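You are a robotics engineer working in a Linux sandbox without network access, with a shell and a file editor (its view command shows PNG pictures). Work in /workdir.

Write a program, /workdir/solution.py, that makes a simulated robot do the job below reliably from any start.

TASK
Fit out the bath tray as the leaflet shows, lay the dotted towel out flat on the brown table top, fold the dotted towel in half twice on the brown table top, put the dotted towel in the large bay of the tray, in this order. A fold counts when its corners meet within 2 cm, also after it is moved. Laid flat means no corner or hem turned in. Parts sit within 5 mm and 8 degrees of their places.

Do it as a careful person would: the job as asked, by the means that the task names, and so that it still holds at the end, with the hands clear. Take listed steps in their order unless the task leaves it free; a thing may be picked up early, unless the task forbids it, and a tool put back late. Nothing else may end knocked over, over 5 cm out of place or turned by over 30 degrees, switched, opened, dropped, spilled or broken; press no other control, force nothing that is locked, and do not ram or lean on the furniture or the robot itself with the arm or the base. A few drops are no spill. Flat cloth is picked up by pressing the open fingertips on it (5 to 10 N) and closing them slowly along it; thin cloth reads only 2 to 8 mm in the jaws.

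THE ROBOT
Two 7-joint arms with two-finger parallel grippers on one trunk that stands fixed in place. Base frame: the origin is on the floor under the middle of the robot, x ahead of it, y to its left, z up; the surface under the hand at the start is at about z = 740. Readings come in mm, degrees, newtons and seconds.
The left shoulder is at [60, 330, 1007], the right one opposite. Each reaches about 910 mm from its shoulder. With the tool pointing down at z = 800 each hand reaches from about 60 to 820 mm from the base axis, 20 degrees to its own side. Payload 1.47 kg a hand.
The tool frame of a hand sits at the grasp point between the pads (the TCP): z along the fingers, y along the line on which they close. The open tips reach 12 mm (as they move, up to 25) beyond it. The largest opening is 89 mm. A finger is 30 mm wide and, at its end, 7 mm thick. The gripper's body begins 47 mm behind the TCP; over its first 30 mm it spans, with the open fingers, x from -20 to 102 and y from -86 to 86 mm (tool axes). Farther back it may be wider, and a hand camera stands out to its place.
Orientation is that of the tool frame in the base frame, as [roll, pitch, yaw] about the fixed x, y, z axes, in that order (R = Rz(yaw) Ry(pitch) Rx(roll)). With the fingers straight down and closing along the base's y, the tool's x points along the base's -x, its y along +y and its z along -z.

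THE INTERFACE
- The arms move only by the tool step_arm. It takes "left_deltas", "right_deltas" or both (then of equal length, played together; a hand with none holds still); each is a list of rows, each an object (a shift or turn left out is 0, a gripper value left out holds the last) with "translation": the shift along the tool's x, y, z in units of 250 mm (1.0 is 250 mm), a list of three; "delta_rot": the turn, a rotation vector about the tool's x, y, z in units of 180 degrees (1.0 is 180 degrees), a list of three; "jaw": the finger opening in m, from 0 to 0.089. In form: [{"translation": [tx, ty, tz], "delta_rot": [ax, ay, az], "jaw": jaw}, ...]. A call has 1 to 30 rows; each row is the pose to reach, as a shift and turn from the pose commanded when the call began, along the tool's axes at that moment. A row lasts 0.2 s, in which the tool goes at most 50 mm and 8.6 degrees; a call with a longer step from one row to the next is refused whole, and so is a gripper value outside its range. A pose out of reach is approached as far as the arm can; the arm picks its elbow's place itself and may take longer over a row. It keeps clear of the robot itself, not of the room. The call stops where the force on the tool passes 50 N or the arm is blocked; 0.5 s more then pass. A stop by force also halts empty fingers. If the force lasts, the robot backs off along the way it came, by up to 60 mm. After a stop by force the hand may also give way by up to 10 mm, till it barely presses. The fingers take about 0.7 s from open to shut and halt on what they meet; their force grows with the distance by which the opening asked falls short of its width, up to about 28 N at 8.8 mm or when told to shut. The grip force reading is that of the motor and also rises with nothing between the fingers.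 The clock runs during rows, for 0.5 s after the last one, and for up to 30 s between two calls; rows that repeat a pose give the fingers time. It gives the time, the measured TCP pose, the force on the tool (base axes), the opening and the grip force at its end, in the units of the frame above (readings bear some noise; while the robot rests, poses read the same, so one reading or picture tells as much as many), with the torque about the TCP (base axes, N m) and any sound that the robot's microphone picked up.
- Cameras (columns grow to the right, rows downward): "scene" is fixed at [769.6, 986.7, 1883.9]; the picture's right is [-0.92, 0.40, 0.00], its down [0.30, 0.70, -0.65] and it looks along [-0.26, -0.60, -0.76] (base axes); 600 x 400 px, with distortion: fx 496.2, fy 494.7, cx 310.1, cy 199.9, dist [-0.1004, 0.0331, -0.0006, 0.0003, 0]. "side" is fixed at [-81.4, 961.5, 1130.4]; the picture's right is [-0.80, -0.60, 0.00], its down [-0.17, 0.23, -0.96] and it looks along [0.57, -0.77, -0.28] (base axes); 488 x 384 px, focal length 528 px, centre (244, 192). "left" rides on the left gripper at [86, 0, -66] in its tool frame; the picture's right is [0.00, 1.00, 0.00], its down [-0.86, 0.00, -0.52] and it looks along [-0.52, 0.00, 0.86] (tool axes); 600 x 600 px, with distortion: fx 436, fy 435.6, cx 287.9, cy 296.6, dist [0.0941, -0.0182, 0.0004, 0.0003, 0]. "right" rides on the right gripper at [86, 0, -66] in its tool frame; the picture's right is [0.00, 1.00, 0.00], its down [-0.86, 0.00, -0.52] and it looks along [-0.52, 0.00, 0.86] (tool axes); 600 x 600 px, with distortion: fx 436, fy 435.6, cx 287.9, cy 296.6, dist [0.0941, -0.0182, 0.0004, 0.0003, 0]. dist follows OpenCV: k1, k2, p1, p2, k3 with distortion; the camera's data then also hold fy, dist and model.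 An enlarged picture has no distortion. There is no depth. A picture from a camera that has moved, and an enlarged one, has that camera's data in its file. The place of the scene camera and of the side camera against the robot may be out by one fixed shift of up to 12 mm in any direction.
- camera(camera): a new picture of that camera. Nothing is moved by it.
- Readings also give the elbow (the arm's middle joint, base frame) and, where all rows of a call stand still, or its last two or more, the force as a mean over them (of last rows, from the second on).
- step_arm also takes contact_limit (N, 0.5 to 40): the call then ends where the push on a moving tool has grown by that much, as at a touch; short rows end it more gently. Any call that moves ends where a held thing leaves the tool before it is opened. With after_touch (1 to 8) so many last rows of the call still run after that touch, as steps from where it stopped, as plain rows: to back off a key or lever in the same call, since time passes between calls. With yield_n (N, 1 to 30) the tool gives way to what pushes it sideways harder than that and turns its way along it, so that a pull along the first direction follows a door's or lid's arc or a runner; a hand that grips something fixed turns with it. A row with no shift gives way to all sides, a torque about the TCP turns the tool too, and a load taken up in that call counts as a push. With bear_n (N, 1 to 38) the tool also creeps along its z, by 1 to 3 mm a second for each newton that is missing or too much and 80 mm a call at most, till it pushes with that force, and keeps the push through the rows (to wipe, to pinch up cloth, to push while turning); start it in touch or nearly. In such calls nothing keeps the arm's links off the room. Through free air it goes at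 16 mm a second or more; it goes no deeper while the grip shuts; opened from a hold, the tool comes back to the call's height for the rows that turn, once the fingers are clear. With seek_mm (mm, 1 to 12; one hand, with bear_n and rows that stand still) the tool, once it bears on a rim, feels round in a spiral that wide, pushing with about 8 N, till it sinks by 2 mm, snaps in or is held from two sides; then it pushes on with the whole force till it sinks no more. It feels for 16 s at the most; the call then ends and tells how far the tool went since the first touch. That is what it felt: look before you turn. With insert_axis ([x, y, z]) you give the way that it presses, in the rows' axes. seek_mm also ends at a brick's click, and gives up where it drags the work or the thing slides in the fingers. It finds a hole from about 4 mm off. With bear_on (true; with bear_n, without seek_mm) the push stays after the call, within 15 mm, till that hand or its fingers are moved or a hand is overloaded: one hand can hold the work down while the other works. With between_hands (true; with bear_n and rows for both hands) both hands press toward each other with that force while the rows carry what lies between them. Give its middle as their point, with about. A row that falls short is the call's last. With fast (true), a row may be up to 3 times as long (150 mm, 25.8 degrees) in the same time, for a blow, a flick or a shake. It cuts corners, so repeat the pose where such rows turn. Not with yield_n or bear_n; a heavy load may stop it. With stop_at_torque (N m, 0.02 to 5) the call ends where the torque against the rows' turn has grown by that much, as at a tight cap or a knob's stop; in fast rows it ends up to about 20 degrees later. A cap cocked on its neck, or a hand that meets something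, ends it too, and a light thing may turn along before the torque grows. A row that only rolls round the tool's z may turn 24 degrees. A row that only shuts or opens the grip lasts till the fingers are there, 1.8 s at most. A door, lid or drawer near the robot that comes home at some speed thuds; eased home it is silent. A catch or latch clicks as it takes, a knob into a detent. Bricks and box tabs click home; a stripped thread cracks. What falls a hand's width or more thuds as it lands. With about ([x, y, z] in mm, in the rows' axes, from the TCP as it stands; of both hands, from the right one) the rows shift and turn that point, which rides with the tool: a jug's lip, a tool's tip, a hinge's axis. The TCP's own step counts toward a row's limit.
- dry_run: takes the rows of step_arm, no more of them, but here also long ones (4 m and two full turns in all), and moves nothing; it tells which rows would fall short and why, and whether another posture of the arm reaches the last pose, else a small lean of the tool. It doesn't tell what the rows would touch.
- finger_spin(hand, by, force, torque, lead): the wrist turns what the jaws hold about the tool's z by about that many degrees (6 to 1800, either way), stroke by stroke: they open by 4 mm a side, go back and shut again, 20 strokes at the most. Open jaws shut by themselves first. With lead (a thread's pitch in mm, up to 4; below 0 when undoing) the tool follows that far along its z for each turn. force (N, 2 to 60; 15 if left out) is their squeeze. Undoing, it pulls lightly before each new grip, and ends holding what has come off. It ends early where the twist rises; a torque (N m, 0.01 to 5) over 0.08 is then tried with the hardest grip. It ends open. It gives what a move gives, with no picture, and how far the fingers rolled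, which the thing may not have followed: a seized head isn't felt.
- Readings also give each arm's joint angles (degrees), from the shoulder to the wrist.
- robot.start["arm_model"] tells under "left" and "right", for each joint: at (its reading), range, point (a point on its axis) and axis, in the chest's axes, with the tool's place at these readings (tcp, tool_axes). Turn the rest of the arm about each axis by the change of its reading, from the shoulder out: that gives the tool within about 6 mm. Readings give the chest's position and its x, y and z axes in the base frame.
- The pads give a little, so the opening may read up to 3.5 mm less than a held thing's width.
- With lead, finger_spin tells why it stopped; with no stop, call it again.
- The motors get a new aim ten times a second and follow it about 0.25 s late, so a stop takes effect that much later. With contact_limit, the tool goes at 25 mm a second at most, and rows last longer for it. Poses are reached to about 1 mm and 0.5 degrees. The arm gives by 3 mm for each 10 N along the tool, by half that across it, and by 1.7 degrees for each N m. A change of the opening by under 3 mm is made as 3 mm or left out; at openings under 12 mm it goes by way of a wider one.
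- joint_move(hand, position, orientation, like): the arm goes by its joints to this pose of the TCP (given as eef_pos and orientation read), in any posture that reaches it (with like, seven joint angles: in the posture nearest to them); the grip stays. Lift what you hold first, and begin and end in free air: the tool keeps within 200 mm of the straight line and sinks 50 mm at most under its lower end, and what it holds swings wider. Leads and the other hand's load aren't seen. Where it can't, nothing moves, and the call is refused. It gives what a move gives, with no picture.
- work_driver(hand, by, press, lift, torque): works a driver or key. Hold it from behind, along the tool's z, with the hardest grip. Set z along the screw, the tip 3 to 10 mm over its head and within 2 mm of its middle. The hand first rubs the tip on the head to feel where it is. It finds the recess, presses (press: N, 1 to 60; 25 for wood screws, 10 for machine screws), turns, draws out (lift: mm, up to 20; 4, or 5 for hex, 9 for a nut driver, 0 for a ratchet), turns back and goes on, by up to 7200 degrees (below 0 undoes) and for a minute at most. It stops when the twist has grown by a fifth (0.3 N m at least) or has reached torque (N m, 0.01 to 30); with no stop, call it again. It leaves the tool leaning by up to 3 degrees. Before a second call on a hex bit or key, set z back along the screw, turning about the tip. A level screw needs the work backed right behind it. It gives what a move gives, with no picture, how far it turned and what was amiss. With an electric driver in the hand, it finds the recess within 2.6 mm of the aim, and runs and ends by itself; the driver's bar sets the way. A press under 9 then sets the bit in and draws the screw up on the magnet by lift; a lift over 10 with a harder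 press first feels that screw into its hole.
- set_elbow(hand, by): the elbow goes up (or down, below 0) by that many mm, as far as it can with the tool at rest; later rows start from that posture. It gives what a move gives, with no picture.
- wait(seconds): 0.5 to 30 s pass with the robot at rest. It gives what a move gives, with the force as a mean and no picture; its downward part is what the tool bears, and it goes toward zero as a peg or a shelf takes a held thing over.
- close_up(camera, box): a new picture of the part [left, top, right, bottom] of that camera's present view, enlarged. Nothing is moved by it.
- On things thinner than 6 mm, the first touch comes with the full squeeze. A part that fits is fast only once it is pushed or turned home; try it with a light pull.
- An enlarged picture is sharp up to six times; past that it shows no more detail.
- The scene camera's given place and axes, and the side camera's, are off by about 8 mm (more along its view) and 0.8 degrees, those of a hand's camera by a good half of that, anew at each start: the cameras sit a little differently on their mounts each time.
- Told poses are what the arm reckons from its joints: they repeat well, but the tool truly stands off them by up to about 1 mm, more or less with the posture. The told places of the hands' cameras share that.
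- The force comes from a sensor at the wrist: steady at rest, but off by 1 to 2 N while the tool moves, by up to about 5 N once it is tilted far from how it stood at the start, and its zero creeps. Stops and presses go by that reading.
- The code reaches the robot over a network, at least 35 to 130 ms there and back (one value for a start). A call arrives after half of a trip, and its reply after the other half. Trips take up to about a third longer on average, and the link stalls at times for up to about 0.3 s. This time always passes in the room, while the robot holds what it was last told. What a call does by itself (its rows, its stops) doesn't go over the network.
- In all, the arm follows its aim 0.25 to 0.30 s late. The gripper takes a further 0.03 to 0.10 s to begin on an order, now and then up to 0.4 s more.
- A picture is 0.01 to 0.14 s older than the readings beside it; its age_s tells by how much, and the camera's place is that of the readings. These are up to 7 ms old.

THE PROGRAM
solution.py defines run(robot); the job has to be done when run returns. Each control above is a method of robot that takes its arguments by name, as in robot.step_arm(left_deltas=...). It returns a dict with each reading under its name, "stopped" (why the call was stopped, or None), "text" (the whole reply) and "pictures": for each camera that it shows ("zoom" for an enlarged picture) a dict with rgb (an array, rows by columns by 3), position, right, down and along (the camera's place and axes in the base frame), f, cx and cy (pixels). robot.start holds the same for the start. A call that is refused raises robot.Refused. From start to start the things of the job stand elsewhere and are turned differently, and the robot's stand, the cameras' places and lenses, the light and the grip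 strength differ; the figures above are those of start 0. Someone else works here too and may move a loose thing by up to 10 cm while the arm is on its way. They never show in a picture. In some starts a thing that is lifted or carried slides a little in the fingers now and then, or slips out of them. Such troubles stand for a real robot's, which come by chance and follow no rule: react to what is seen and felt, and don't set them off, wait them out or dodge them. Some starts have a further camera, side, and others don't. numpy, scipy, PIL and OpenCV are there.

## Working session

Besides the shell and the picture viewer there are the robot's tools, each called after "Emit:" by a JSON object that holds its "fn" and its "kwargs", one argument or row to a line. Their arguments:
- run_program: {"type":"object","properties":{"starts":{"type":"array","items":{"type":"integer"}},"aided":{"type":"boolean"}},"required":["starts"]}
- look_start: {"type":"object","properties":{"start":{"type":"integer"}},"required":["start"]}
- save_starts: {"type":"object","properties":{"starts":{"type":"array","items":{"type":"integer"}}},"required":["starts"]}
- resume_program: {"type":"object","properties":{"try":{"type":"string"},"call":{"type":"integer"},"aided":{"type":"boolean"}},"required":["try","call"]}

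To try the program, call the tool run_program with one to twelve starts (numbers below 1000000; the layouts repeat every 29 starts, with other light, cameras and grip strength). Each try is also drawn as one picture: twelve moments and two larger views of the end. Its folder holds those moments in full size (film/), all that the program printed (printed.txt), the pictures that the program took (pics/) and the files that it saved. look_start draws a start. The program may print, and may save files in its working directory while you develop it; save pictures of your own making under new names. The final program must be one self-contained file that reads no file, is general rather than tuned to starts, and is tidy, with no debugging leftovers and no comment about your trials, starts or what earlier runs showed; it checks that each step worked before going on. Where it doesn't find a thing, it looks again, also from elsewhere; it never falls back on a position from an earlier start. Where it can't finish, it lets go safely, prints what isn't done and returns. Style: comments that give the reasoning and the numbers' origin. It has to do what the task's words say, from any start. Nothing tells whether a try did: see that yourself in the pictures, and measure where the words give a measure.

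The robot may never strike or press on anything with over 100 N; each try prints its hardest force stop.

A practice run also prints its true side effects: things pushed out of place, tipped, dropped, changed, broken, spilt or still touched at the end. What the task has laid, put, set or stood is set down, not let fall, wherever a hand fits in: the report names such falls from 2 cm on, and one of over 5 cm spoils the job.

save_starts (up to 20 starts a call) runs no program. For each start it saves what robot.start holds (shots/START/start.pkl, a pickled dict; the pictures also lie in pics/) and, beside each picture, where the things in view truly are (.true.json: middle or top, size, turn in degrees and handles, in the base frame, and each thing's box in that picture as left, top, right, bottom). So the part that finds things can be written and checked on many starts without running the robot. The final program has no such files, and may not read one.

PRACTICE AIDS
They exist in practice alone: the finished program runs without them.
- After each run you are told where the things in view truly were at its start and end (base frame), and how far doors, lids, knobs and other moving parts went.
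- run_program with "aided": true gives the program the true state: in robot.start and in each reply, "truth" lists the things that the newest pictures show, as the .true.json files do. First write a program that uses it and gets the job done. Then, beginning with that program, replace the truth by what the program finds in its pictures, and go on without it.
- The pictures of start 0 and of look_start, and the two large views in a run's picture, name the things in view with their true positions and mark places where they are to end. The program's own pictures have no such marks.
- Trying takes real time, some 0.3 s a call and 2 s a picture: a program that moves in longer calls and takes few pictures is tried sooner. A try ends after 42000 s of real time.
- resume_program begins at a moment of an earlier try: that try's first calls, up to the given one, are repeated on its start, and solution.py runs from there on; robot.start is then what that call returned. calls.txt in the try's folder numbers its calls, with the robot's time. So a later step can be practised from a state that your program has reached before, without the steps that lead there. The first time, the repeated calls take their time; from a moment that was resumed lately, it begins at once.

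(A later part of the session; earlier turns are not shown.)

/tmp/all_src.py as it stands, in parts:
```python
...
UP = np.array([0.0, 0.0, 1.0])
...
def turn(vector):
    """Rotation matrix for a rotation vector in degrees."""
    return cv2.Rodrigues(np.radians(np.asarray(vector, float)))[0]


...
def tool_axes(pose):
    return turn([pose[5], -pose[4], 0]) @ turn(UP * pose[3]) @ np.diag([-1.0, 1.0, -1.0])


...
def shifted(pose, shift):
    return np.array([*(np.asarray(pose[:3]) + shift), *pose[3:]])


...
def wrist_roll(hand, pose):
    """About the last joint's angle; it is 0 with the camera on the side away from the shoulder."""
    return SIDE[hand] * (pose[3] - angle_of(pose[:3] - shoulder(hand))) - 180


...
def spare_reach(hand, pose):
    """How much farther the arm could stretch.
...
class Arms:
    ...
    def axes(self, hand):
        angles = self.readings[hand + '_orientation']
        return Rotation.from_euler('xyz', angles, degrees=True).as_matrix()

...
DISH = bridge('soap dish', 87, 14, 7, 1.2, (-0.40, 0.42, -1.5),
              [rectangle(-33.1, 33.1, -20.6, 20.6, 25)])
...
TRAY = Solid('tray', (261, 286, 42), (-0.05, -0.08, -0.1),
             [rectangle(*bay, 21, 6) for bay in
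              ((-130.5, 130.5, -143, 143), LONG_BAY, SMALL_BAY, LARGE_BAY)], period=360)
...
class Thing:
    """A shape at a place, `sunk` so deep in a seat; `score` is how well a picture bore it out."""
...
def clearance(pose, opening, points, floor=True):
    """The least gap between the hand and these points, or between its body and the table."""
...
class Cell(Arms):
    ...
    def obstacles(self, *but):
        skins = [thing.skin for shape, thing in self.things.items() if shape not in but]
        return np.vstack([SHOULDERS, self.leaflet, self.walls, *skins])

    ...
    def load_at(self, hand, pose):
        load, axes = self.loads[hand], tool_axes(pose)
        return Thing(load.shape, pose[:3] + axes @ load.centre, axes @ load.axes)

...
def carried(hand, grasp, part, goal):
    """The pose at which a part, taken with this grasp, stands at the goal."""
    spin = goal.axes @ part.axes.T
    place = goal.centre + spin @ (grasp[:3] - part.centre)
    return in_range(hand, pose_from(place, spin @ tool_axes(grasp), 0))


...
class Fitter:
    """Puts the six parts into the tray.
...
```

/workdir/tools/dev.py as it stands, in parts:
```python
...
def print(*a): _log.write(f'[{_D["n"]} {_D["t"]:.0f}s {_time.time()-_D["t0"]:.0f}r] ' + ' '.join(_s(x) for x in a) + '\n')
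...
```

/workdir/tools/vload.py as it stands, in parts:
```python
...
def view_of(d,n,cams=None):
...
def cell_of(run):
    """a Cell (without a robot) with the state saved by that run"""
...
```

```bash
cd /workdir; cat src/e_cell.py
```

```text
# ---------------------------------------------------------------------------------------------
# What stands where, and how to move and look among it
# ---------------------------------------------------------------------------------------------

PARTS = (SOAP, DISH, GREEN, ORANGE, PLAIN, STAND)   # easiest first: each one found is masked out
SHOULDERS = grid([135], [*range(-330, -200, 30), *range(210, 331, 30)], range(950, 1071, 30))
PLATE = grid(range(30, 151, 10), range(-330, 331, 10), [TABLE])  # on which the arms stand

# Camera places and forward leans from which the hands see the table, well above the leaflet.
LOOKOUTS = {'left': [((520, 330, 1220), 20), ((420, 480, 1180), 20), ((740, 420, 1200), 26),
                     ((700, 160, 1200), 26)],
            'right': [((520, -330, 1220), 20), ((720, -200, 1200), 32)]}
MORE_LOOKOUTS = {'left': [((560, 560, 1150), 20), ((430, 120, 1150), 20), ((760, 300, 1120), 42)],
                 'right': [((500, -60, 1150), 20), ((620, -440, 1150), 26)]}


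def camera_pose(hand, eye, heading, lean):
    """The pose that puts the hand's camera at `eye`."""
    pose = np.array([*eye, heading, *lean], float)
    return in_range(hand, shifted(pose, -tool_axes(pose) @ LENS))


def hand_blocks(opening):
    """Blocks round the fingertips, fingers, knuckles, body, camera and wrist (tool axes)."""
    tip, half = tip_length(opening), opening / 2
    return np.array([[(-15, -half - 12, tip - 40), (15, half + 12, tip)],
                     [(-18, -half - 24, tip - 55), (18, half + 24, tip - 40)],
                     [(-18, -half - 42, -110), (18, half + 42, tip - 55)],
                     [(-25, -55, -110), (40, 55, -47)],
                     [(40, -27, -110), (108, 27, -47)],
                     [(-48, -48, -300), (60, 48, -110)]])


def hand_parts(pose, opening):
    """Points all over each of those blocks."""
    return [pose[:3] + grid(*np.linspace(low, high, 6).T) @ tool_axes(pose).T
            for low, high in hand_blocks(opening)]


def clearance(pose, opening, points, floor=True):
    """The least gap between the hand and these points, or between its body and the table."""
    axes, blocks = tool_axes(pose), hand_blocks(opening)
    local = (points - pose[:3]) @ axes
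    outside = np.maximum(blocks[:, :1] - local, local - blocks[:, 1:])
    lowest = pose[2] + (blocks[1:] * axes[2]).min(1).sum(1).min()
    return min(norm(np.maximum(outside, 0)).min(initial=500), lowest - TABLE * floor)


class Cell(Arms):
    """The robot with its picture of the table."""

    def __init__(self, robot):
        super().__init__(robot)
        self.cameras = {hand: Camera() for hand in SIDE}
        self.things = {}                    # by shape, as last seen
        self.loads = {}                     # by hand: the part it holds, in the tool's axes
        self.lost = {}                      # by shape: where a missing part last was
        self.leaflet = self.walls = np.empty((0, 3))
        self.heap = np.empty((0, 3))        # points over the crumpled towel
        self.table_edge = None

    # Moving ------------------------------------------------------------------------------------

    def obstacles(self, *but):
        skins = [thing.skin for shape, thing in self.things.items() if shape not in but]
        return np.vstack([SHOULDERS, self.leaflet, self.walls, *skins])

    def hand_parts(self, hand):
        return hand_parts(self.pose(hand), self.opening(hand))

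    def load_at(self, hand, pose):
        load, axes = self.loads[hand], tool_axes(pose)
        return Thing(load.shape, pose[:3] + axes @ load.centre, axes @ load.axes)

    def routes(self, hand, start, goal):
        """Ways from one pose to another: straight, then ever higher and farther round.

        With a load, round is better than over: what slips from low down mostly stays standing.
        """
        yield [goal]
        detours = ((0, 0), (-100, 0), (-50, 120), (-200, 0), (-50, 250), (80, 120), (100, 0))
        dislike = 5 if hand in self.loads else 0.5
        ways = sorted(itertools.product(detours, (0, 20, 45, 90, 150)),
                      key=lambda way: norm(way[0]) + dislike * way[1])
        for (ahead, aside), rise in ways:
            height = max(start[2], goal[2]) + rise
            first, last = lifted_to(start, height), lifted_to(goal, height)
            middle = (first[:3] + last[:3]) / 2 + [ahead, SIDE[hand] * aside, 0]
            detour = [np.array([*middle, *end[3:]]) for end in (first, last)] if ahead else []
            yield [shifted((start + goal) / 2, [ahead, SIDE[hand] * aside, rise]), goal]
            yield [first, *detour, last, goal]
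            if detour:
                yield [*detour, goal]

    def travel(self, hand, goal, opening=None):
        """Go through free air, by the first route that keeps the hand and its load clear."""
        self.mind_elbow(hand)
        points = np.vstack([self.obstacles(), *self.hand_parts(OTHER[hand])])
        tree, heap = cKDTree(points), cKDTree(self.heap)
        widest = max(self.opening(hand), opening or 0)

        def gap(pose):
            if not 2 < spare_reach(hand, pose) < 518 or abs(wrist_roll(hand, pose)) > 175:
                return -50.0
            # If need be, the towel may be brushed.
            gaps = [clearance(pose, widest, points), clearance(pose, widest, self.heap) + 2]
            if hand in self.loads:
                load = self.load_at(hand, pose)
                gaps += [tree.query(load.skin)[0].min(), heap.query(load.skin)[0].min() + 2,
                         load.skin[:, 2].min() - TABLE,
                         load.centre[0] - self.table_edge]      # never over the floor
            return min(gaps)

        start = self.pose(hand)
        ends = [(end[:3], max(gap(end) - 2, 1)) for end in (start, goal)]

        def room(pose):
            """The share of the wanted gap; that is 16, but less close to a cramped end."""
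            return gap(pose) / min(16, *(had + norm(pose[:3] - end) / 10 for end, had in ends))

        best = (0, None)
        for route in self.routes(hand, start, goal):
            poses = [pose for a, b in zip([start, *route], route)
                     for pose in np.linspace(a, b, int(abs(b - a).max() / 20) + 2)[1:]]
            shares = list(itertools.takewhile(lambda share: share > best[0], map(room, poses)))
            if len(shares) == len(poses):
                best = (min(shares), route)
            if best[0] >= 1:
                break
        if best[1] is None:
            raise Trouble(f'there is no clear way for the {hand} hand')
        self.move({hand: best[1]}, opening=opening)

    def park(self, hand):
        """Wait out on the arm's own side, out of the other hand's way and sight."""
        tray = self.things[TRAY].centre[1]
        place = at_height((380, tray - 140) if hand == 'right' else
                          (min(self.table_edge + 60, 380), max(tray + 890, 540)), 1020)
        if norm(place - self.place(hand)) > 20:
            roll = np.clip(wrist_roll(hand, self.pose(hand)), -120, 120)
            heading = angle_of(place - shoulder(hand)) + SIDE[hand] * (180 + roll)
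            self.travel(hand, np.array([*place, heading, 0, 0]), OPEN)
            if abs(self.readings[hand + '_joint angles'][2]) > 25:      # the upper arm is twisted
                with contextlib.suppress(Trouble):
                    self.by_joints(hand, self.pose(hand))

    # Looking -----------------------------------------------------------------------------------

    def look(self, hand):
        camera = self.cameras[hand]
        picture = self.call('camera', camera=hand)['pictures'][hand]
        view = View(picture, camera, self.place(hand), self.axes(hand), self.opening(hand))
        if camera.table_tones is None:
            # The upper half of the first view is mostly table, and what lies on it is paler.
            pixels = tones(blur(view.rgb[:300], 2)).reshape(-1, 3)
            camera.table_tones = np.median(pixels[pixels[:, 2] < np.quantile(pixels[:, 2], 0.7)], 0)
        return view

    def look_from(self, hand, eye, lean):
        self.travel(hand, camera_pose(hand, eye, 180, (lean, 0)), OPEN)
        return self.look(hand)

    def scan(self, hand, lookouts):
        self.park(OTHER[hand])
        return [self.look_from(hand, *lookout) for lookout in lookouts[hand]]

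    def look_at(self, hand, point, distance, heading, slant=31):
        """View a point from about this heading, `slant` degrees off the vertical."""
        points = np.vstack([self.obstacles(), self.heap, *self.hand_parts(OTHER[hand])])
        changes = grid(np.arange(-180, 180, 15), (0, -15, 15, -30), (0, 60, 120))
        for spin, tip, farther in sorted(changes, key=lambda change: abs(change) @ [1, 2, 0.5]):
            ahead = toward(heading + spin)
            way = toward(slant + tip)
            eye = point - (distance + farther) * np.array([*ahead * way[1], -way[0]])
            pose = camera_pose(hand, eye, heading + spin, ahead * (slant + tip - 31))
            if reachable(hand, pose) and clearance(pose, OPEN, points) > 20:
                self.travel(hand, pose, OPEN)
                return self.look(hand)
        raise Trouble(f'the {hand} hand cannot get a view of {np.round(point)}')

    def covers(self, shape):
        """What may hide part of this shape from a camera above, or be taken for it."""
        known = self.things.get(shape)
        top = known.skin[:, 2].max() if known else TABLE
        others = [thing.skin for thing in self.things.values() if thing.shape not in (shape, TRAY)]
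        others += [self.things[TRAY].world(wall) for wall in TRAY_WALLS]
        loads = [self.load_at(hand, self.pose(hand)).skin for hand in self.loads]
        pictured = [] if known else [self.leaflet]
        return [skin for skin in others if skin[:, 2].max() > top + 3] + loads + pictured

    def recheck(self, view, shape):
        """Update a thing from this view, as it may have been moved; tells if it was found.

        The tray's many parallel edges also match a little way off, so its place is kept while
        it still fits there.
        """
        known, covers = self.things[shape], self.covers(shape)
        if shape is TRAY:
            thing = confirm(view, known, 2, covers, STILL, 0.3)
            if is_sure(thing, 1.3):
                return True
        else:
            thing = confirm(view, known, 15, covers)
        if not is_sure(thing, 1.6):
            guess, step = known, 2.5 if shape is TRAY else 1.3
            for radius in (130, 40):
                guess = search(view, guess, radius, min(known.period / 2, 45), step, covers)
            guess = confirm(view, guess, 8, covers)
            thing = best_of([thing, guess]) if is_sure(guess) else thing
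        if not is_sure(thing, 0.4 if norm(thing.centre - known.centre) < 4 else 1):
            return False
        for part in list(self.things.values()):
            if shape is TRAY and part.sunk:
                self.things[part.shape] = part.riding(known, thing)
        self.things[shape] = thing
        return True

    def view_tray(self, heading=165):
        """A fresh picture of the narrow bays from end to end, which also updates the tray."""
        self.park('left')
        for distance in (290, 420):
            view = self.look_at('right', self.things[TRAY].world([10, 75, 35]), distance, heading)
            if self.recheck(view, TRAY):
                return view
        raise Trouble('the tray is no longer where it was')

    def matches(self, views, shape, rests):
        """Likely places of a missing part anywhere on the table, the best first."""
        guesses = [Thing.on_table(shape, (self.table_edge + 330, 100), rest) for rest in rests]
        found = [seek(view, guess, np.array([330, 680]), self.covers(shape))
                 for view, guess in itertools.product(views, guesses)]
        return sorted((each for each in found if is_sure(each, 0.7)), key=lambda each: -each.score)

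    def examine(self, shape, place):
        """Look for a missing part near this place; tells if it was found.

        One picture fits several ways of resting, but only the true one fits from all sides.
        """
        hand = 'left' if place[1] > 0 else 'right'
        self.park(OTHER[hand])
        views = self.circle_over(hand, at_height(place, TABLE + 20), 310)
        covers = self.covers(shape)
        in_tray = (abs(self.things[TRAY].local(place)) < TRAY.size / 2)[:2].all()
        on_towel = norm((self.heap - place)[:, :2]).min(initial=99) < 30
        lifts = (0, 6, 14, 24) if on_towel else (0, 6) if in_tray else [0]
        found = []
        for view, rest, lift in itertools.product(views[::2], shape.rests, lifts):
            thing = seek(view, Thing.on_table(shape, place, rest).moved(lift * UP), 120, covers)
            if is_sure(thing, 0.6):
                thing.score = np.mean([confirm(each, thing, 2, covers, STILL).score
                                       for each in views])
                found.append(thing)
        if is_sure(best_of(found), 0.9):
            self.things[shape] = best_of(found)
        return shape in self.things

    def find(self, shape):
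        """Look for a missing part where it last was, then all over the table."""
        def places():
            if shape in self.lost:
                yield self.lost.pop(shape)
            for lookouts in (LOOKOUTS, MORE_LOOKOUTS):
                views = self.scan('right', lookouts) + self.scan('left', lookouts)
                found = self.matches(views, shape, shape.rests)
                for _ in range(3):
                    yield from (each.centre for each in found[:1])
                    found = [each for each in found if norm(each.centre - found[0].centre) > 90]

        for place in places():
            with contextlib.suppress(Trouble):
                if self.examine(shape, place):
                    return
        raise Trouble(f'the {shape.name} was not found')

    def calibrate(self, views, shapes):
        """Find how the camera truly sits on the hand: things stay put while the hand turns.

        Each view is first matched by itself, and at several heights: at a wrong scale, the two
        edges of a wall get mixed up.
        """
        sightings = []
        for view, shape in itertools.product(views, shapes):
            known, covers = self.things[shape], self.covers(shape)
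            if Sighting(view, known, 1).share_in_sight > 0.45:
                thing = best_of(confirm(view, known.moved(rise * UP), 35, covers, FLOATING, 0.45)
                                for rise in ((-14, -7, 0, 7, 14) if shape is TRAY else [0]))
                if is_sure(thing):
                    sightings.append(Sighting(view, thing, 1.2, covers))
        for slack in (10, 2, 0.7, 0.7) if sightings else ():
            things = [self.things[shape] for shape in shapes]
            self.things.update(zip(shapes, adjust(sightings, things, RESTING, view.camera, slack)))
            if slack < 1:
                sightings = [Sighting(each.view, self.things[each.thing.shape], 1.2,
                                      self.covers(each.thing.shape)) for each in sightings]

    def circle_over(self, hand, point, distance):
        """Views of one point from headings that lie far apart."""
        bearing = angle_of(point - shoulder(hand))
        return [self.look_at(hand, point, distance, bearing + SIDE[hand] * (180 + roll))
                for roll in (-140, -70, 10)]

    def straighten(self):
        """Go up to the first lookouts by the joints: elbows up, and the last joints mid-range."""
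        self.glide({hand: lifted_to(self.pose(hand), 1100) for hand in SIDE}, opening=OPEN)
        for hand in sorted(SIDE, key=lambda hand: SIDE[hand] * self.place(hand)[1]):
            eye, lean = LOOKOUTS[hand][0]
            self.by_joints(hand, camera_pose(hand, eye, 180, (lean, 0)))

    def survey(self):
        """Find the tray, the table's edge, the leaflet and the parts, and calibrate the cameras."""
        self.straighten()
        views = {hand: [self.look_from(hand, *lookout) for lookout in LOOKOUTS[hand]]
                 for hand in ('right', 'left')}
        self.find_tray(views['right'])
        tray = self.things[TRAY]
        every = views['left'] + views['right']
        self.note_room(every)
        for shape in PARTS:
            part = best_of(self.matches(views['left'], shape, [UPRIGHT]))
            if is_sure(part):
                self.things[shape] = part

        parts = [shape for shape in PARTS if shape in self.things]
        if parts:
            handy = min((self.things[shape].centre for shape in parts),
                        key=lambda centre: norm(centre[:2] - (480, 330)))
            self.calibrate(views['left'] + self.circle_over('left', handy, 290), parts)
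        self.park('left')
        close = self.circle_over('right', tray.world([0, 80, 21]), 215)
        self.calibrate(views['right'] + close, [TRAY])
        self.note_room(every)
        for shape in PARTS:
            if shape not in self.things:
                with contextlib.suppress(Trouble):
                    self.find(shape)

    def note_room(self, views):
        """The room's walls may stand just behind the 690 deep table and close right of the tray."""
        tray = self.things[TRAY]
        self.table_edge = find_table_edge(views, tray)
        back, side, heights = self.table_edge + 700, tray.centre[1] - 370, range(740, 1400, 40)
        self.walls = np.vstack([grid([back], np.arange(side, 800, 40), heights),
                                grid(np.arange(100, back, 40), [side], heights)])
        self.find_leaflet(views)
        self.note_heap(views)

    def find_tray(self, views):
        more = (self.look_from('right', *lookout) for lookout in MORE_LOOKOUTS['right'])
        for view in itertools.chain(views, more):
            tray = search(view, Thing.on_table(TRAY, view.eye, UPRIGHT), 240, 180, 3)
            self.things[TRAY] = confirm(view, tray, 12)
            if is_sure(confirm(view, tray, 12, freedom=FLOATING)):
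                return
        raise Trouble('the tray was not found')

    def find_leaflet(self, views):
        low, high = np.array([self.table_edge, -600]), np.array([self.table_edge + 690, 600])
        more = ([self.look_from(hand, *lookout) for lookout in MORE_LOOKOUTS[hand]]
                for hand in SIDE)
        for extra in itertools.chain([[]], more):
            views += extra
            leaflet = find_leaflet(views, low, high, [self.things[TRAY].skin])
            if leaflet is not None:
                self.leaflet = leaflet
                return
        raise Trouble('the leaflet was not found')

    def note_heap(self, views):
        """Mark where the crumpled towel lies: it rises to some 70 mm in its middle."""
        votes = 0
        for view in views:
            plan = Plan(view, (self.table_edge, -600), (1000, 600), TABLE + 15, 1.5, [self.leaflet])
            votes = votes + plan.seen * (dotted_ground(plan) - 0.45)
        count, labels, stats, _ = cv2.connectedComponentsWithStats((votes > 0).astype(np.uint8))
        if count > 1:
            towel = labels == 1 + stats[1:, cv2.CC_STAT_AREA].argmax()
            towel = cv2.morphologyEx(towel.astype(np.uint8), cv2.MORPH_CLOSE, disc(14))
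            depth = cv2.distanceTransform(cv2.dilate(towel, disc(3)), cv2.DIST_L2, 3)[::7, ::7]
            heights = TABLE + np.minimum(10 + 1.5 * plan.step * depth, 70)
            self.heap = at_height(plan.xy[::7, ::7], heights)[depth > 0]
```

```bash
cd /workdir && cat src/a_rig.py
```

```text
"""Fit out the bath tray, lay the dotted towel flat, fold it twice and stow it in the tray.

Everything is found with the two hand cameras: the fixed cameras stand anywhere in the room
and are often hidden by the arms. Lengths are in mm, angles in degrees, forces in N, and
places are in the base frame unless a comment says otherwise.
"""
import contextlib
import itertools

import cv2
import numpy as np
from scipy.optimize import least_squares
from scipy.spatial import cKDTree
from scipy.spatial.transform import Rotation

TABLE = 740.0                       # height of the table top, from the robot's description
SIDE = {'left': 1, 'right': -1}     # sign of y on each arm's own side
OTHER = {'left': 'right', 'right': 'left'}
UP = np.array([0.0, 0.0, 1.0])
OPEN = 89.0                         # the largest finger opening


class Trouble(Exception):
    """A step did not work; the caller looks again and tries anew."""


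# A picture that shows nothing of use can also upset the arithmetic of a fit.
TROUBLES = (Trouble, ValueError, cv2.error)


# ---------------------------------------------------------------------------------------------
# Geometry
# ---------------------------------------------------------------------------------------------

def norm(vector):
    return np.linalg.norm(vector, axis=-1)


def unit(vector):
    vector = np.asarray(vector, float)
    return vector / (norm(vector)[..., None] + 1e-12)


def angle_of(vector):
    return np.degrees(np.arctan2(vector[1], vector[0]))


def toward(angle):
    """The level unit vector(s) at this angle from the base's x."""
    return np.stack([np.cos(np.radians(angle)), np.sin(np.radians(angle))], -1)


def wrap(angle, period=360):
    return (angle + period / 2) % period - period / 2


def turn(vector):
    """Rotation matrix for a rotation vector in degrees."""
    return cv2.Rodrigues(np.radians(np.asarray(vector, float)))[0]


def at_height(xy, z):
    """Level point(s), or the x and y of 3-D ones, put at height z."""
    xy = np.asarray(xy, float)[..., :2]
    return np.concatenate([xy, np.broadcast_to(z, xy.shape[:-1])[..., None]], -1)


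def grid(*axes):
    return np.stack(np.meshgrid(*axes, indexing='ij'), -1).reshape(-1, len(axes)).astype(float)


# ---------------------------------------------------------------------------------------------
# The arms
#
# A pose is [x, y, z, heading, lean x, lean y]. The heading is the direction of the tool's -x
# (the way the hand camera looks) with the fingers down; the lean then tips the fingers toward
# the base's x and y. Headings are not wrapped: they follow the last joint through its range.
# ---------------------------------------------------------------------------------------------

def tool_axes(pose):
    return turn([pose[5], -pose[4], 0]) @ turn(UP * pose[3]) @ np.diag([-1.0, 1.0, -1.0])


def pose_from(place, axes, near):
    """The pose with these tool axes whose heading is within half a turn of `near`."""
    lean = unit(axes[:2, 2]) * np.degrees(np.arccos(np.clip(-axes[2, 2], -1, 1)))
    heading = angle_of(-turn([-lean[1], lean[0], 0]) @ axes[:, 0])
    return np.array([*place, near + wrap(heading - near), *lean])


def shifted(pose, shift):
    return np.array([*(np.asarray(pose[:3]) + shift), *pose[3:]])


def lifted_to(pose, z):
    return np.array([pose[0], pose[1], z, *pose[3:]])


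def tip_length(opening):
    """How far the tips reach past the TCP: they swing on 55 mm links, from 12 (open) to 25."""
    return np.sqrt(55 ** 2 - (opening / 2 - 9) ** 2) - 30


def shoulder(hand):
    return np.array([60.0, SIDE[hand] * 330.0, 1007.0])


def wrist_roll(hand, pose):
    """About the last joint's angle; it is 0 with the camera on the side away from the shoulder."""
    return SIDE[hand] * (pose[3] - angle_of(pose[:3] - shoulder(hand))) - 180


def in_range(hand, pose):
    """The same pose, with the heading that lies within the last joint's one turn."""
    pose = np.array(pose, float)
    roll = wrist_roll(hand, pose)
    pose[3] += SIDE[hand] * (wrap(roll) - roll)
    return pose


def spare_reach(hand, pose):
    """How much farther the arm could stretch.

    From arm_model: the wrist's centre lies 247 behind the TCP and 76 to the shoulder's side of
    the tool's axis, and upper arm and forearm are 649 long together.
    """
    along = tool_axes(pose)[:, 2]
    back = shoulder(hand) - (pose[:3] - 247 * along)
    return 649 - norm(back - 76 * unit(back - along * (back @ along)))


def reachable(hand, pose):
    """Neither stretched out nor folded up, and 10 degrees short of the last joint's stops."""
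    return 5 < spare_reach(hand, pose) < 505 and abs(wrist_roll(hand, pose)) < 165


class Arms:
    """Moves the hands through poses and keeps the latest readings."""

    def __init__(self, robot):
        self.robot = robot
        self.readings = robot.start

    def call(self, control, **arguments):
        try:
            reply = getattr(self.robot, control)(**arguments)
        except self.robot.Refused as refusal:
            raise Trouble(f'{control} was refused: {refusal}') from refusal
        if 'left_eef_pos' in reply:
            self.readings = reply
        return reply

    def place(self, hand):
        return np.array(self.readings[hand + '_eef_pos'])

    def axes(self, hand):
        angles = self.readings[hand + '_orientation']
        return Rotation.from_euler('xyz', angles, degrees=True).as_matrix()

    def opening(self, hand):
        return self.readings[hand + '_gripper_width']

    def force(self, hand):
        return np.array(self.readings[hand + '_contact_force'])

    def pose(self, hand):
        roll = self.readings[hand + '_joint angles'][6]
        near = angle_of(self.place(hand) - shoulder(hand)) + SIDE[hand] * (180 + roll)
        return pose_from(self.place(hand), self.axes(hand), near)

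    def row(self, hand, pose, opening):
        axes = self.axes(hand)
        spin = Rotation.from_matrix(axes.T @ tool_axes(pose)).as_rotvec() / np.pi
        row = {'translation': ((pose[:3] - self.place(hand)) @ axes / 250).tolist(),
               'delta_rot': spin.tolist()}
        if opening is not None:
            row['jaw'] = float(opening) / 1000
        return row

    def play(self, paths, openings, **options):
        """Run one pose a row, 30 rows a call; gives the reason if the robot stopped early."""
        for first in range(0, len(openings), 30):
            part = slice(first, first + 30)
            rows = {hand + '_deltas': [self.row(hand, *aim)
                                       for aim in zip(path[part], openings[part])]
                    for hand, path in paths.items()}
            stopped = self.call('step_arm', **rows, **options)['stopped']
            if stopped:
                return stopped
        return None

    def glide(self, ways, step=45.0, opening=None, **options):
        """Move each hand in straight lines through its poses, the hands keeping in step.

        A row may go 50 mm and 8.6 degrees; the rest is room for the gap between the measured
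        and the commanded pose.
        """
        ways = {hand: np.vstack([self.pose(hand), way]) for hand, way in ways.items()}
        legs = np.diff(list(ways.values()), axis=1)
        counts = np.maximum(norm(legs[..., :3]) / step,
                            (abs(legs[..., 3]) + norm(legs[..., 4:])) / 7.7).max(0)
        marks = np.concatenate([[0], np.cumsum(np.floor(counts) + 1)])
        ticks = np.arange(1, marks[-1] + 1)
        paths = {hand: np.stack([np.interp(ticks, marks, column) for column in way.T], 1)
                 for hand, way in ways.items()}
        return self.play(paths, [opening] * len(ticks), **options)

    def move(self, ways, **options):
        """Glide, and insist on arriving."""
        stopped = self.glide(ways, **options)
        if stopped:
            raise Trouble(f'the move was stopped: {stopped}')
        for hand, way in ways.items():
            if norm(np.atleast_2d(way)[-1, :3] - self.place(hand)) > 12:
                raise Trouble(f'the {hand} hand fell short')

    def by_joints(self, hand, pose):
        """Go to a pose, or stay at it, with the elbow upright over the shoulder."""
        angles = Rotation.from_matrix(tool_axes(pose)).as_euler('xyz', degrees=True)
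        bearing = -SIDE[hand] * angle_of(pose[:3] - shoulder(hand))
        self.call('joint_move', hand=hand, position=pose[:3].tolist(), orientation=angles.tolist(),
                  like=[float(bearing), -20, 0, 110, 0, 70, float(wrist_roll(hand, pose))])

    def mind_elbow(self, hand):
        """As the hand turns, its elbow drifts sideways and down, toward whatever stands there."""
        aside = toward(angle_of(self.place(hand) - shoulder(hand)) + 90)
        if abs((self.readings[hand + '_elbow'] - shoulder(hand))[:2] @ aside) > 120:
            with contextlib.suppress(Trouble):
                self.call('set_elbow', hand=hand, by=300)

    def grip(self, opening, *hands):
        self.call('step_arm', **{hand + '_deltas': [{'jaw': opening / 1000}] for hand in hands})
```

```bash
cd /workdir && cat tools/vload.py; sed -n '/^\[148 /,/^\[158 /p' runs/038_start246/log.txt | cut -c1-200 | head -30; grep -A8 surveyed runs/038_start246/log.txt | cut -c1-260; grep -A8 surveyed runs/038_start237/log.txt | cut -c1-260; sed -n '/^\[155 /,/^\[175 /p' runs/038_start237/log.txt | grep -v "step_" | cut -c1-200
```

```text
import pickle,glob,time,sys,os
src=''.join(open(f).read() for f in sorted(glob.glob('/workdir/src/[a-y]_*.py')))
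open('/tmp/all_src.py','w').write(src)
exec(compile(src,'/tmp/all_src.py','exec'))
from PIL import Image
NAMES={'bottle stand':STAND,'blue soap dish':DISH,'yuzu soap':SOAP,'small body wash bottle':GREEN,'small conditioner bottle':PLAIN,'small shampoo bottle':ORANGE,'cypress bath tray':TRAY}
def true_things(truth):
    return {NAMES[t['name']]:Thing(NAMES[t['name']],t['centre'],turn(UP*(t['yaw']+90))) for t in truth if t['name'] in NAMES}
def load(d):
    S=[s for s in pickle.load(open(d+'/shots.pkl','rb')) if any(s['pic'].get('dist',[0]))]
    cams={h:Camera() for h in SIDE}; V=[]; T={}; raw={}
    for s in S:
        v=View(s['pic'],cams[s['hand']],s['pos'],s['rot'],s['w']); v.tag=s['tag']; V.append(v)
        if v.camera.table_tones is None: v.camera.table_tones=np.median(tones(v.rgb[:360]).reshape(-1,3),0)
        T.update(true_things(s['truth'])); raw.update({t['name']:t for t in s['truth']})
    return V,T,raw
def draw(view,things,scale=1):
    im=cv2.resize(view.rgb.astype(np.uint8),None,fx=scale,fy=scale,interpolation=cv2.INTER_CUBIC)
    cs,_=cv2.findContours(view.open_sight,cv2.RETR_LIST,cv2.CHAIN_APPROX_NONE)
    cv2.drawContours(im,[c*scale for c in cs],-1,(255,0,255),1)
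    for t in things:
        for p in view.project(t.world(visible_edges(view,t)[:,:3])):
            cv2.circle(im,tuple(int(round(k)) for k in (p+.5)*scale-.5),1,(255,0,0),-1)
    return im
def tile(ims,cols,f,w=None):
    if w: ims=[cv2.resize(i,(w,w*i.shape[0]//i.shape[1]),interpolation=cv2.INTER_AREA) for i in ims]
    H=max(i.shape[0] for i in ims); W=max(i.shape[1] for i in ims)
    ims=[np.pad(i,((0,H-i.shape[0]),(0,W-i.shape[1]),(0,0))) for i in ims]
    while len(ims)%cols: ims.append(ims[0]*0)
    Image.fromarray(np.vstack([np.hstack(ims[k:k+cols]) for k in range(0,len(ims),cols)])).save(f)
BY={k.name:k for k in NAMES.values()}
def view_of(d,n,cams=None):
    s=pickle.load(open(f'/workdir/runs/{d}/views/{n}.pkl','rb'))
    pic=dict(s['pic']); pic['rgb']=cv2.imdecode(pic['rgb'],1)
    if cams is None: c=Camera(); c.mount=s['mount']
    else: c=cams[s['hand']]
    c.table_tones=s['tones']
    v=View(pic,c,s['pos'],s['rot'],s['w']); v.s=s; v.number=n
    v.things={BY[k]:Thing(BY[k],*t) for k,t in s['things'].items()}
    v.true=true_things(s['truth'] or []); v.raw={t['name']:t for t in s['truth'] or []}
    v.loads={h:Thing(BY[t[0]],s['pos']+s['rot']@t[1],s['rot']@t[2]) for h,t in s['loads'].items() if h==s['hand']}
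    return v
np.set_printoptions(precision=2,suppress=True,linewidth=200)
def cell_of(run):
    """a Cell (without a robot) with the state saved by that run"""
    s=pickle.load(open(f'/workdir/runs/{run}/state.pkl','rb')); by={k.name:k for k in NAMES.values()}
    class R: start={}
    c=Cell(R()); c.things={by[n]:Thing(by[n],*v) for n,v in s['things'].items()}; c.leaflet,c.heap,c.table_edge=s['leaflet'],s['heap'],s['edge']
    for h,(m,t) in s['cams'].items(): c.cameras[h].mount,c.cameras[h].table_tones=m,t
    back,side=c.table_edge+700,c.things[TRAY].centre[1]-370
    c.walls=np.vstack([grid([back],np.arange(side,800,40),range(740,1400,40)),grid(np.arange(100,back,40),[side],range(740,1400,40))])
    return c
[148 307s 509r]   . step_ l5 [503.4,-104.5,875.1,180.0,-0.2,-0.2] F[0.6,-0.2,0.1] w68.0 g0 q[35,35,13,85,-8,61,49]
[148 307s 509r] > pick right <soap dish [505.5,-105.0,765.0] y0.0 t0.0 s-1.00> [505.5,-105.0,789.3,-180.0,0.0,0.0]
[149 312s 513r]   . step_ l16 [355.6,538.3,1021.1,260.1,-0.1,0.3] F[0.4,0.3,0.2] w88.9 g0 q[-10,-25,-21,130,-10,73,54]
[150 315s 515r]   . step_ r10 [505.9,-105.8,876.0,-180.1,0.1,0.3] F[-0.2,0.1,-0.1] w88.9 g0 q[-4,14,32,118,-9,50,33]
[151 315s 517r]   look right view36
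[151 315s 517r]   recheck True <soap dish [505.0,-105.4,765.0] y-0.2 t0.0 s1.15> true[506.0,-105.0,765.0] y0.0 t0
[152 318s 519r]   . step_ r1 [505.2,-104.2,876.2,-180.1,0.1,0.3] F[-0.5,-0.1,-0.5] w82.1 g0 q[-3,14,32,118,-9,50,33]
[153 319s 520r]   . step_ r2 [505.4,-105.9,829.9,-180.1,-0.1,-0.2] F[-0.7,-0.2,0.1] w82.1 g0 q[-2,19,30,120,-13,44,36]
[154 321s 521r]   . step_ r9 [503.7,-105.6,789.0,-180.1,-0.1,-0.2] F[-0.5,0.1,0.1] w82.1 g0 q[-2,24,29,122,-18,39,40]
[155 321s 523r]   look right view37
[155 321s 523r]   recheck True <soap dish [505.5,-105.9,765.0] y-0.4 t0.0 s1.25> true[506.0,-105.0,765.0] y0.0 t0
[156 323s 525r]   . step_ r1 [503.7,-105.8,789.3,-180.1,-0.0,-0.1] F[-0.3,-0.1,-0.2] w52.1 g28 q[-2,24,29,122,-18,39,40]
[157 324s 526r]   . step_ r1 [503.9,-106.4,810.8,-180.1,-0.1,-0.2] F[-0.8,-0.2,-1.8] w52.1 g28 q[-3,21,31,121,-16,42,38]
[157 324s 526r]   . load off [0.9,-0.5,-0.5] tilt 0
[157 324s 526r] > insert <soap dish [396.2,-241.3,771.0] y179.6 t0.0 s-1.00> tray
[157 324s 530r] Trying again: there is no clear way for the right hand.
[157 324s 530r] > recover
[158 328s 535r]   . step_ r1 [504.1,-106.0,810.7,-180.1,-0.1,-0.1] F[-0.4,-0.1,-1.8] w52.1 g28 q[-3,21,31,121,-16,42,38]
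[28 67s 242r] surveyed {left:[-2.3,4.6,-2.2,0.3,-0.2,-0.1],right:[2.4,-0.5,7.3,-0.2,-0.6,0.2]} edge 295.5 leaflet [[774.1,-196.3],[740.8,226.3]] 
      <tray [473.9,-349.8,761.0] y-0.4 t0.0 s-1.00> true[475.0,-350.0,761.0] y0.0 t0 
      <soap [547.0,155.8,753.0] y-74.2 t0.0 s-1.00> true[547.0,156.0,753.0] y106.0 t0 
      <soap dish [463.2,437.8,765.0] y-42.8 t0.0 s-1.00> true[463.0,438.0,765.0] y-43.0 t0 
      <green bottle [534.7,245.9,785.0] y0.0 t0.0 s-1.00> true[535.0,246.0,785.0] y132.0 t0 
      <orange bottle [600.8,292.7,785.0] y0.0 t0.0 s-1.00> true[602.0,292.0,785.0] y-41.0 t0 
      <white bottle [705.1,352.3,785.0] y0.0 t0.0 s-1.00> true[706.0,352.0,785.0] y142.0 t0 
      <bottle stand [422.1,250.0,765.0] y-56.0 t0.0 s-1.00> true[423.0,249.0,765.0] y-56.0 t0
[28 67s 242r] > pick right <bottle stand [422.1,250.0,765.0] y-56.0 t0.0 s-1.00> [422.1,250.0,789.3,-56.0,0.0,-0.0]
[28 67s 210r] surveyed {left:[-1.8,0.7,-7.4,-0.1,0.5,0.3],right:[-3.2,-3.6,-4.1,-0.7,-0.4,0.1]} edge 344.2 leaflet [[725.7,-337.9],[736.8,85.9]] 
      <tray [524.1,-399.6,761.0] y-0.2 t0.0 s-1.00> true[525.0,-400.0,761.0] y0.0 t0 
      <soap [544.1,242.3,753.0] y28.1 t0.0 s-1.00> true[544.0,242.0,753.0] y28.0 t0 
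      <soap dish [786.4,185.5,765.0] y68.9 t0.0 s-1.00> true[787.0,185.0,765.0] y249.0 t0 
      <green bottle [469.7,393.7,785.0] y0.0 t0.0 s-1.00> true[470.0,394.0,785.0] y87.0 t0 
      <orange bottle [676.0,238.3,785.0] y0.0 t0.0 s-1.00> true[676.0,238.0,785.0] y145.0 t0 
      <white bottle [749.4,292.0,785.0] y0.0 t0.0 s-1.00> true[750.0,292.0,785.0] y-37.0 t0 
      <bottle stand [410.8,203.9,765.0] y-79.1 t0.0 s-1.00> true[411.0,204.0,765.0] y101.0 t0
[28 67s 210r] > pick right <bottle stand [410.8,203.9,765.0] y-79.1 t0.0 s-1.00> [410.8,203.9,789.3,-79.1,0.0,-0.0]
[155 353s 531r]   look right view39
[155 353s 532r]   confirm view39 <tray [524.5,-399.4,761.0] y-0.2 t0.0 s1.32> shift [0.4,0.2,0.0] true[525.0,-400.0,761.0] y0.0 t0
[155 353s 532r]   recheck True <tray [524.1,-399.6,761.0] y-0.2 t0.0 s-1.00> true[525.0,-400.0,761.0] y0.0 t0
[155 353s 532r]   confirm view39 <orange bottle [618.1,-289.1,791.0] y-0.2 t0.0 s0.95> shift [-1.9,2.8,0.0] true[619.0,-290.0,791.0] y99.0 t0
[155 353s 532r] SEATED <orange bottle [619.9,-291.8,791.0] y-0.2 t0.0 s-1.00> true[619.0,-290.0,791.0] y99.0 t0
[155 353s 532r] > pick left <soap dish [786.4,185.5,765.0] y68.9 t0.0 s-1.00> [784.3,186.3,781.1,248.9,7.5,-2.9]
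[158 360s 539r]   look left view40
[158 360s 540r]   recheck True <soap dish [786.8,185.3,765.0] y68.9 t0.0 s1.14> true[787.0,185.0,765.0] y249.0 t0
[162 366s 546r]   look left view41
[162 366s 547r]   recheck False <soap dish [786.8,185.3,765.0] y68.9 t0.0 s1.14> true[871.0,198.0,765.0] y248.0 t0
[162 366s 547r] Trying again: the soap dish does not show between the fingers.
[162 366s 547r] > recover
[167 377s 557r]   look right view42
[167 377s 558r]   confirm view42 <tray [524.3,-399.4,761.0] y-0.1 t0.0 s1.32> shift [0.2,0.1,0.0] true[525.0,-400.0,761.0] y0.0 t0
[167 377s 558r]   recheck True <tray [524.1,-399.6,761.0] y-0.2 t0.0 s-1.00> true[525.0,-400.0,761.0] y0.0 t0
[167 377s 558r] > pick left <soap dish [786.8,185.3,765.0] y68.9 t0.0 s1.14> [784.6,186.1,781.1,248.9,7.5,-2.9]
[170 383s 564r]   look left view43
[170 383s 565r]   recheck True <soap dish [876.9,196.6,765.0] y72.0 t0.0 s1.20> true[876.0,196.0,765.0] y252.0 t0
[170 383s 565r] Trying again: the soap dish has moved.
[170 383s 565r] > recover
[173 390s 571r]   look right view44
[173 390s 572r]   confirm view44 <tray [524.5,-399.3,761.0] y-0.2 t0.0 s1.34> shift [0.4,0.2,0.0] true[525.0,-400.0,761.0] y0.0 t0
[173 390s 572r]   recheck True <tray [524.1,-399.6,761.0] y-0.2 t0.0 s-1.00> true[525.0,-400.0,761.0] y0.0 t0
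[173 390s 572r] Trying again: no hand can take the soap dish where it stands.
[173 390s 572r] > recover
[175 393s 575r]   look right view45
```

```bash
cd /workdir && cat tools/mock.py tools/mocktest.py
```

```text
"""kinematic stand-in for the robot: catches coding errors and infeasible plans before a long run"""
exec(open('/workdir/tools/vload.py').read())
class Mock:
    class Refused(Exception): pass
    def __init__(s, edge, ty):
        s.p={'left':np.array([460,270,1031,180,0,0.]),'right':np.array([460,-270,1031,-180,0,0.])}; s.w={h:88.7 for h in SIDE}; s.t=0; s.n=0
        s.towel=(np.array([edge+175,ty+260]),3,(320,410)); s.spans=[]; s.log=[]
        s.start=s.reply(); s.start['pictures']={}
    def reply(s,stopped=None):
        r={'stopped':stopped,'time_s':s.t,'text':''}
        for h,p in s.p.items():
            r.update({h+'_eef_pos':p[:3].tolist(),h+'_orientation':Rotation.from_matrix(tool_axes(p)).as_euler('xyz',degrees=True).tolist(),h+'_gripper_width':s.w[h],h+'_contact_force':[0,0,3],h+'_finger_force':0,h+'_elbow':(shoulder(h)+[0,0,297]).tolist(),h+'_joint angles':[0]*6+[wrist_roll(h,p)]})
        return r
    def step_arm(s,contact_limit=None,**k):
        base={h:s.p[h].copy() for h in SIDE if h+'_deltas' in k}; s.t+=.6; s.n+=1
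        for i in range(len(k[next(iter(base))+'_deltas'])):
            s.t+=.2
            for h,b in base.items():
                row=k[h+'_deltas'][i]; A=tool_axes(b)
                q=pose_from(b[:3]+A@np.array(row.get('translation',[0,0,0]))*250,A@turn(np.array(row.get('delta_rot',[0,0,0]))*180),s.p[h][3])
                ang=np.degrees(Rotation.from_matrix(tool_axes(q)@tool_axes(s.p[h]).T).magnitude())
                if norm((q-s.p[h])[:3])>50*(1+2*k.get('fast',0)) or ang>8.6*(1+2*k.get('fast',0)): raise s.Refused(f'row {i} too long')
                if not 0<spare_reach(h,q)<520 or abs(wrist_roll(h,q))>172: s.log.append(f'call {s.n} {h} {q.round()} spare {spare_reach(h,q):.0f} roll {wrist_roll(h,q):.0f}')
                s.p[h]=q
                if 'jaw' in row: s.w[h]=max(row['jaw']*1000,2.5)
            g=clearance(s.p['left'],s.w['left'],np.vstack(hand_parts(s.p['right'],s.w['right'])),floor=False)
            if g<8: s.log.append(f'call {s.n} hands {g:.0f} {s.p["left"].round()} {s.p["right"].round()} {s.w}')
            W={h:(p[:3]-247*tool_axes(p)[:,2]) for h,p in s.p.items()}; g=min(norm((np.linspace(W[h],shoulder(h))-W[OTHER[h]])[:,:2]).min() for h in SIDE)
            if g<118: s.log.append(f'call {s.n} arms {g:.0f} {s.p["left"].round()} {s.p["right"].round()}')
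            for h in base:
                g=clearance(s.p[h],s.w[h],np.vstack([s.cell.obstacles(),PLATE]),floor=s.p[h][0]>s.cell.table_edge+35)
                if g<2: s.log.append(f'call {s.n} {h} {s.p[h].round()} gap {g:.0f}')
            if contact_limit and len(base)==2 and s.spans and norm((s.p['left']-s.p['right'])[:3])>s.spans[0]: s.spans.pop(0); return s.reply('touch')
            if contact_limit and any(s.p[h][2]-tip_length(s.w[h])<TABLE+2 for h in base): return s.reply('touch')
        return s.reply()
    def joint_move(s,hand,position,orientation,like):
        s.p[hand]=in_range(hand,pose_from(position,Rotation.from_euler('xyz',orientation,degrees=True).as_matrix(),0)); return s.reply()
    def wait(s,seconds): return s.reply()
    def camera(s,camera):
        p=s.p[camera]; A=tool_axes(p); pic=dict(position=p[:3]+A@LENS,right=A@[0,1,0],down=A@[-.857,0,-.515],along=A@[-.515,0,.857],f=436,cx=300,cy=300)
        x,y=np.meshgrid(*[(np.arange(1200)+.5-600)/872]*2); d=x[...,None]*pic['right']+y[...,None]*pic['down']+pic['along']
        P=(pic['position']+d*((743-pic['position'][2])/np.minimum(d[...,2:],-.01)))[...,:2]-s.towel[0]
        v=P@toward(s.towel[1])+s.towel[2][0]/2; u=P@toward(s.towel[1]+90)+s.towel[2][1]/2
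        inside=(u>0)&(v>0)&(v<s.towel[2][0])&(u<s.towel[2][1]); odd=u//13.666%2
        dot=(np.hypot(u%13.666-6.83,(v+6.83*odd)%13.666-6.83)<3.3)&(v>3.5)&(v<s.towel[2][0]-3.5)
        im=np.where(inside[...,None],np.where(dot[...,None],[30,45,95],[235,230,215]),[130,92,70]).astype(np.uint8)
        pic['rgb']=cv2.GaussianBlur(cv2.resize(im,(600,600),interpolation=cv2.INTER_AREA),(0,0),.6)
        r=s.reply(); r['pictures']={camera:pic}; return r
def mock_cell(edge,ty,footR,footL):
    r=Mock(edge,ty); c=r.cell=Cell(r); c.table_edge=edge; c.things[TRAY]=Thing(TRAY,[edge+180,ty-143,761],np.eye(3))
    for st in LEAFLET_STEPS: c.things[st[0]]=Fitter(c).seat(*st)
    a,b=np.add(footR,[edge,ty]),np.add(footL,[edge,ty]); sh,ac=grid(np.linspace(0,1,22),np.linspace(-212,212,30)).T
    c.leaflet=np.vstack([np.stack([sh*155,ac,sh*265],1),np.stack([sh*193,ac,0*sh],1)])@turn(UP*(angle_of(b-a)-90)).T+at_height((a+b)/2,TABLE)
    c.walls=np.vstack([grid([edge+700], np.arange(ty-513, 800, 40), range(740,1400,40)),grid(np.arange(100, edge+700, 40), [ty-513], range(740,1400,40))])
    c.heap=at_height([r.towel[0]],760)
    for cam in c.cameras.values(): cam.table_tones=tones(np.array([130,92,70.]))
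    return r,c
CASES=pickle.load(open('/workdir/tools/rooms.pkl','rb'))
exec(open('/workdir/tools/mock.py').read())
import traceback
np.set_printoptions(suppress=True,linewidth=200)
for k,case in CASES.items():
    if len(sys.argv)>1 and str(k) not in sys.argv[1:]: continue
    r,c=mock_cell(*case); t0=time.time(); f=Folder(c); c.view_tray=lambda: c.look_at('right', c.things[TRAY].world([-25, 95, 35]), 210, 180); print('##',k,case[:2],f.corner,f.corner-case[:2]-[320,0],'cpu %.1f'%(time.time()-t0),end=' ')
    r.towel=(f.corner+[-160,205],0.5,r.towel[2]); f.true_up=lambda *a: False
    _p=c.play
    def play(paths,op,**k):
        if sys._getframe(1).f_code.co_name=='iron': r.ironed+=len(paths)
        return _p(paths,op,**k)
    c.play=play; _i=f.iron
    def iron(e,*a,**k):
        r.ironed=0; _i(e,*a,**k)
        if r.ironed<len(e): r.log.append(f'call - ironed {r.ironed}/{len(e)}')
    f.iron=iron
    def attempt(name,fn):
        r.log.clear()
        try: fn()
        except Exception: print('\n   FAIL',name,[x.name for x in traceback.extract_tb(sys.exc_info()[2])][2:],sys.exc_info()[1],end=''); f.holds={}; [c.glide({h:lifted_to(c.pose(h),max(900,c.place(h)[2]))}) for h in SIDE]
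        seen={}; [seen.setdefault(l.split()[1],l) for l in r.log]; [print('\n   ',name,l,end='') for l in list(seen.values())[:2]]
    FULL=os.environ.get('FULL'); globals()['SQUARE']=int(os.environ.get('SQ',1))
    for sp in (440,360,270,360) if FULL else ():
        r.spans=[sp]; attempt(f'spread{sp}',f.spread)
    for h,i in (('left',1),('right',0)) if FULL else ():
        F=f.overview(520).frame(); c.park('left'); attempt('draw'+h,lambda:(f.take(Pinch(h,F[i],SIDE[h])),f.draw_out(h)))
    F=f.overview(520).frame()
    for a,b in ((0,1),(2,3)) if FULL else (): attempt(f'tug{a}{b}',lambda:f.slide({'right':F[a],'left':F[b]},{'right':[(0,-8)],'left':[(0,8)]}))
    [attempt('iron',lambda:f.iron(cs)) for cs in by_hands(F,range(4)) if FULL]
    off=np.array(eval(os.environ.get('OFF','0,0'))); r.towel=(r.towel[0]+off,0.5,r.towel[2])
    def slide(c_,s_,*a):
        _s(c_,s_,*a)
        r.towel=(r.towel[0]+list(s_.values())[0][-1],*r.towel[1:])
    _s=f.slide; f.slide=slide; Cloth.stray=lambda s,c: np.array([-1.,1.])
    _t=f.take_by_faces
    def tbf(t,g,*a): print([getattr(x,'lean') for x in g],end=''); _t(t,g,*a)
    f.take_by_faces=tbf
    _w=f.withdraw
    def wd(o): print('w',[int(norm(c.pose(h)[4:])) for h in o],end=' '); _w(o)
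    f.withdraw=wd
    if FULL:
        keep=r.towel; r.spans=[376]; attempt('turnover',lambda:f.spread(f.overview().frame()[:2])); r.towel=keep
    attempt('fold1',lambda:r.log.append('call spread!') if f.smooth()==f.spread else 0); r.towel=(np.array([c.table_edge+100,f.corner[1]+205]),0.5,(160,410))
    attempt('fold2',f.fold_again); r.towel=(f.centre.copy(),0.5,(160,205))
    _v=f.swivel
    def swv(m,g,a,t): _v(m,g,a,t); r.towel=(g.copy(),0.5,(205,160))
    f.swivel=swv; attempt('swivel',f.stow)
    _g=c.grip; c.grip=lambda o,*h:(print('g',c.pose('right')[4:].round(),end='') if o==26 else 0,_g(o,*h))
    attempt('stow',lambda:r.log.append('call notstowed!') if f.stow()!=f.inspect else 0)
    r.towel=(f.centre+[0,-40],0.5,(205,160)); attempt('inspect1',f.inspect); attempt('inspect',lambda:r.log.append('call unfold!') if f.inspect() else 0)
    attempt('unfold',f.unfold)
    print(' sim',round(r.t),'cpu',round(time.time()-t0))
```

```bash
cd /workdir && cat > /tmp/p246.py <<'E'
exec(open('/workdir/tools/vload.py').read())
c=cell_of('038_start246'); v=view_of('038_start246',37); c.things=dict(v.things); dish=c.things.pop(DISH)
pose=np.array([503.9,-106.4,810.8,-180.1,-0.1,-0.2])
P={'right':pose,'left':np.array([355.6,538.3,1021.1,260.1,0,0])}
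c.pose=lambda h:P[h]; c.opening=lambda h:52.1 if h=='right' else 89; c.mind_elbow=lambda h:None
A=tool_axes(pose); c.loads['right']=Thing(DISH,(dish.centre+[0,0,22]-pose[:3])@A,A.T@dish.axes)
f=Fitter(c); seat=Thing(DISH,[396.2,-241.3,771],turn(UP*179.6),36)
put=carried('right',pose,c.load_at('right',pose),seat); print(put,wrist_roll('right',put),wrist_roll('right',pose))
goal=shifted(put,c.things[TRAY].axes@[-10,-65,66]); print(goal,wrist_roll('right',goal),spare_reach('right',goal),clearance(goal,52,c.obstacles()))
for k,t in c.things.items(): print(k.name,t.centre,clearance(goal,52,t.skin))
print('heap',c.heap.min(0),c.heap.max(0),clearance(goal,52,c.heap))
E
python3 /tmp/p246.py
```

```text
[ 397.28 -240.35  794.8    -0.33    0.1     0.2 ] -164.78044337788515 26.835174909977667
[ 386.85 -305.28  860.8    -0.33    0.1     0.2 ] -175.34079449698095 378.3072956783582 56.572048044816164
tray [ 473.9  -349.85  761.  ] 56.572048044816164
soap [547.04 155.84 753.  ] 138.28717431170503
bottle stand [ 521.72 -242.16  771.  ] 61.95863263718723
green bottle [ 473.32 -241.84  791.  ] 65.35949436647981
white bottle [ 521.72 -242.16  791.  ] 110.05313515324842
orange bottle [ 570.12 -242.48  791.  ] 138.28717431170503
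heap [337.46 -43.5  752.15] [620.96 114.   810.  ] 138.28717431170503
```

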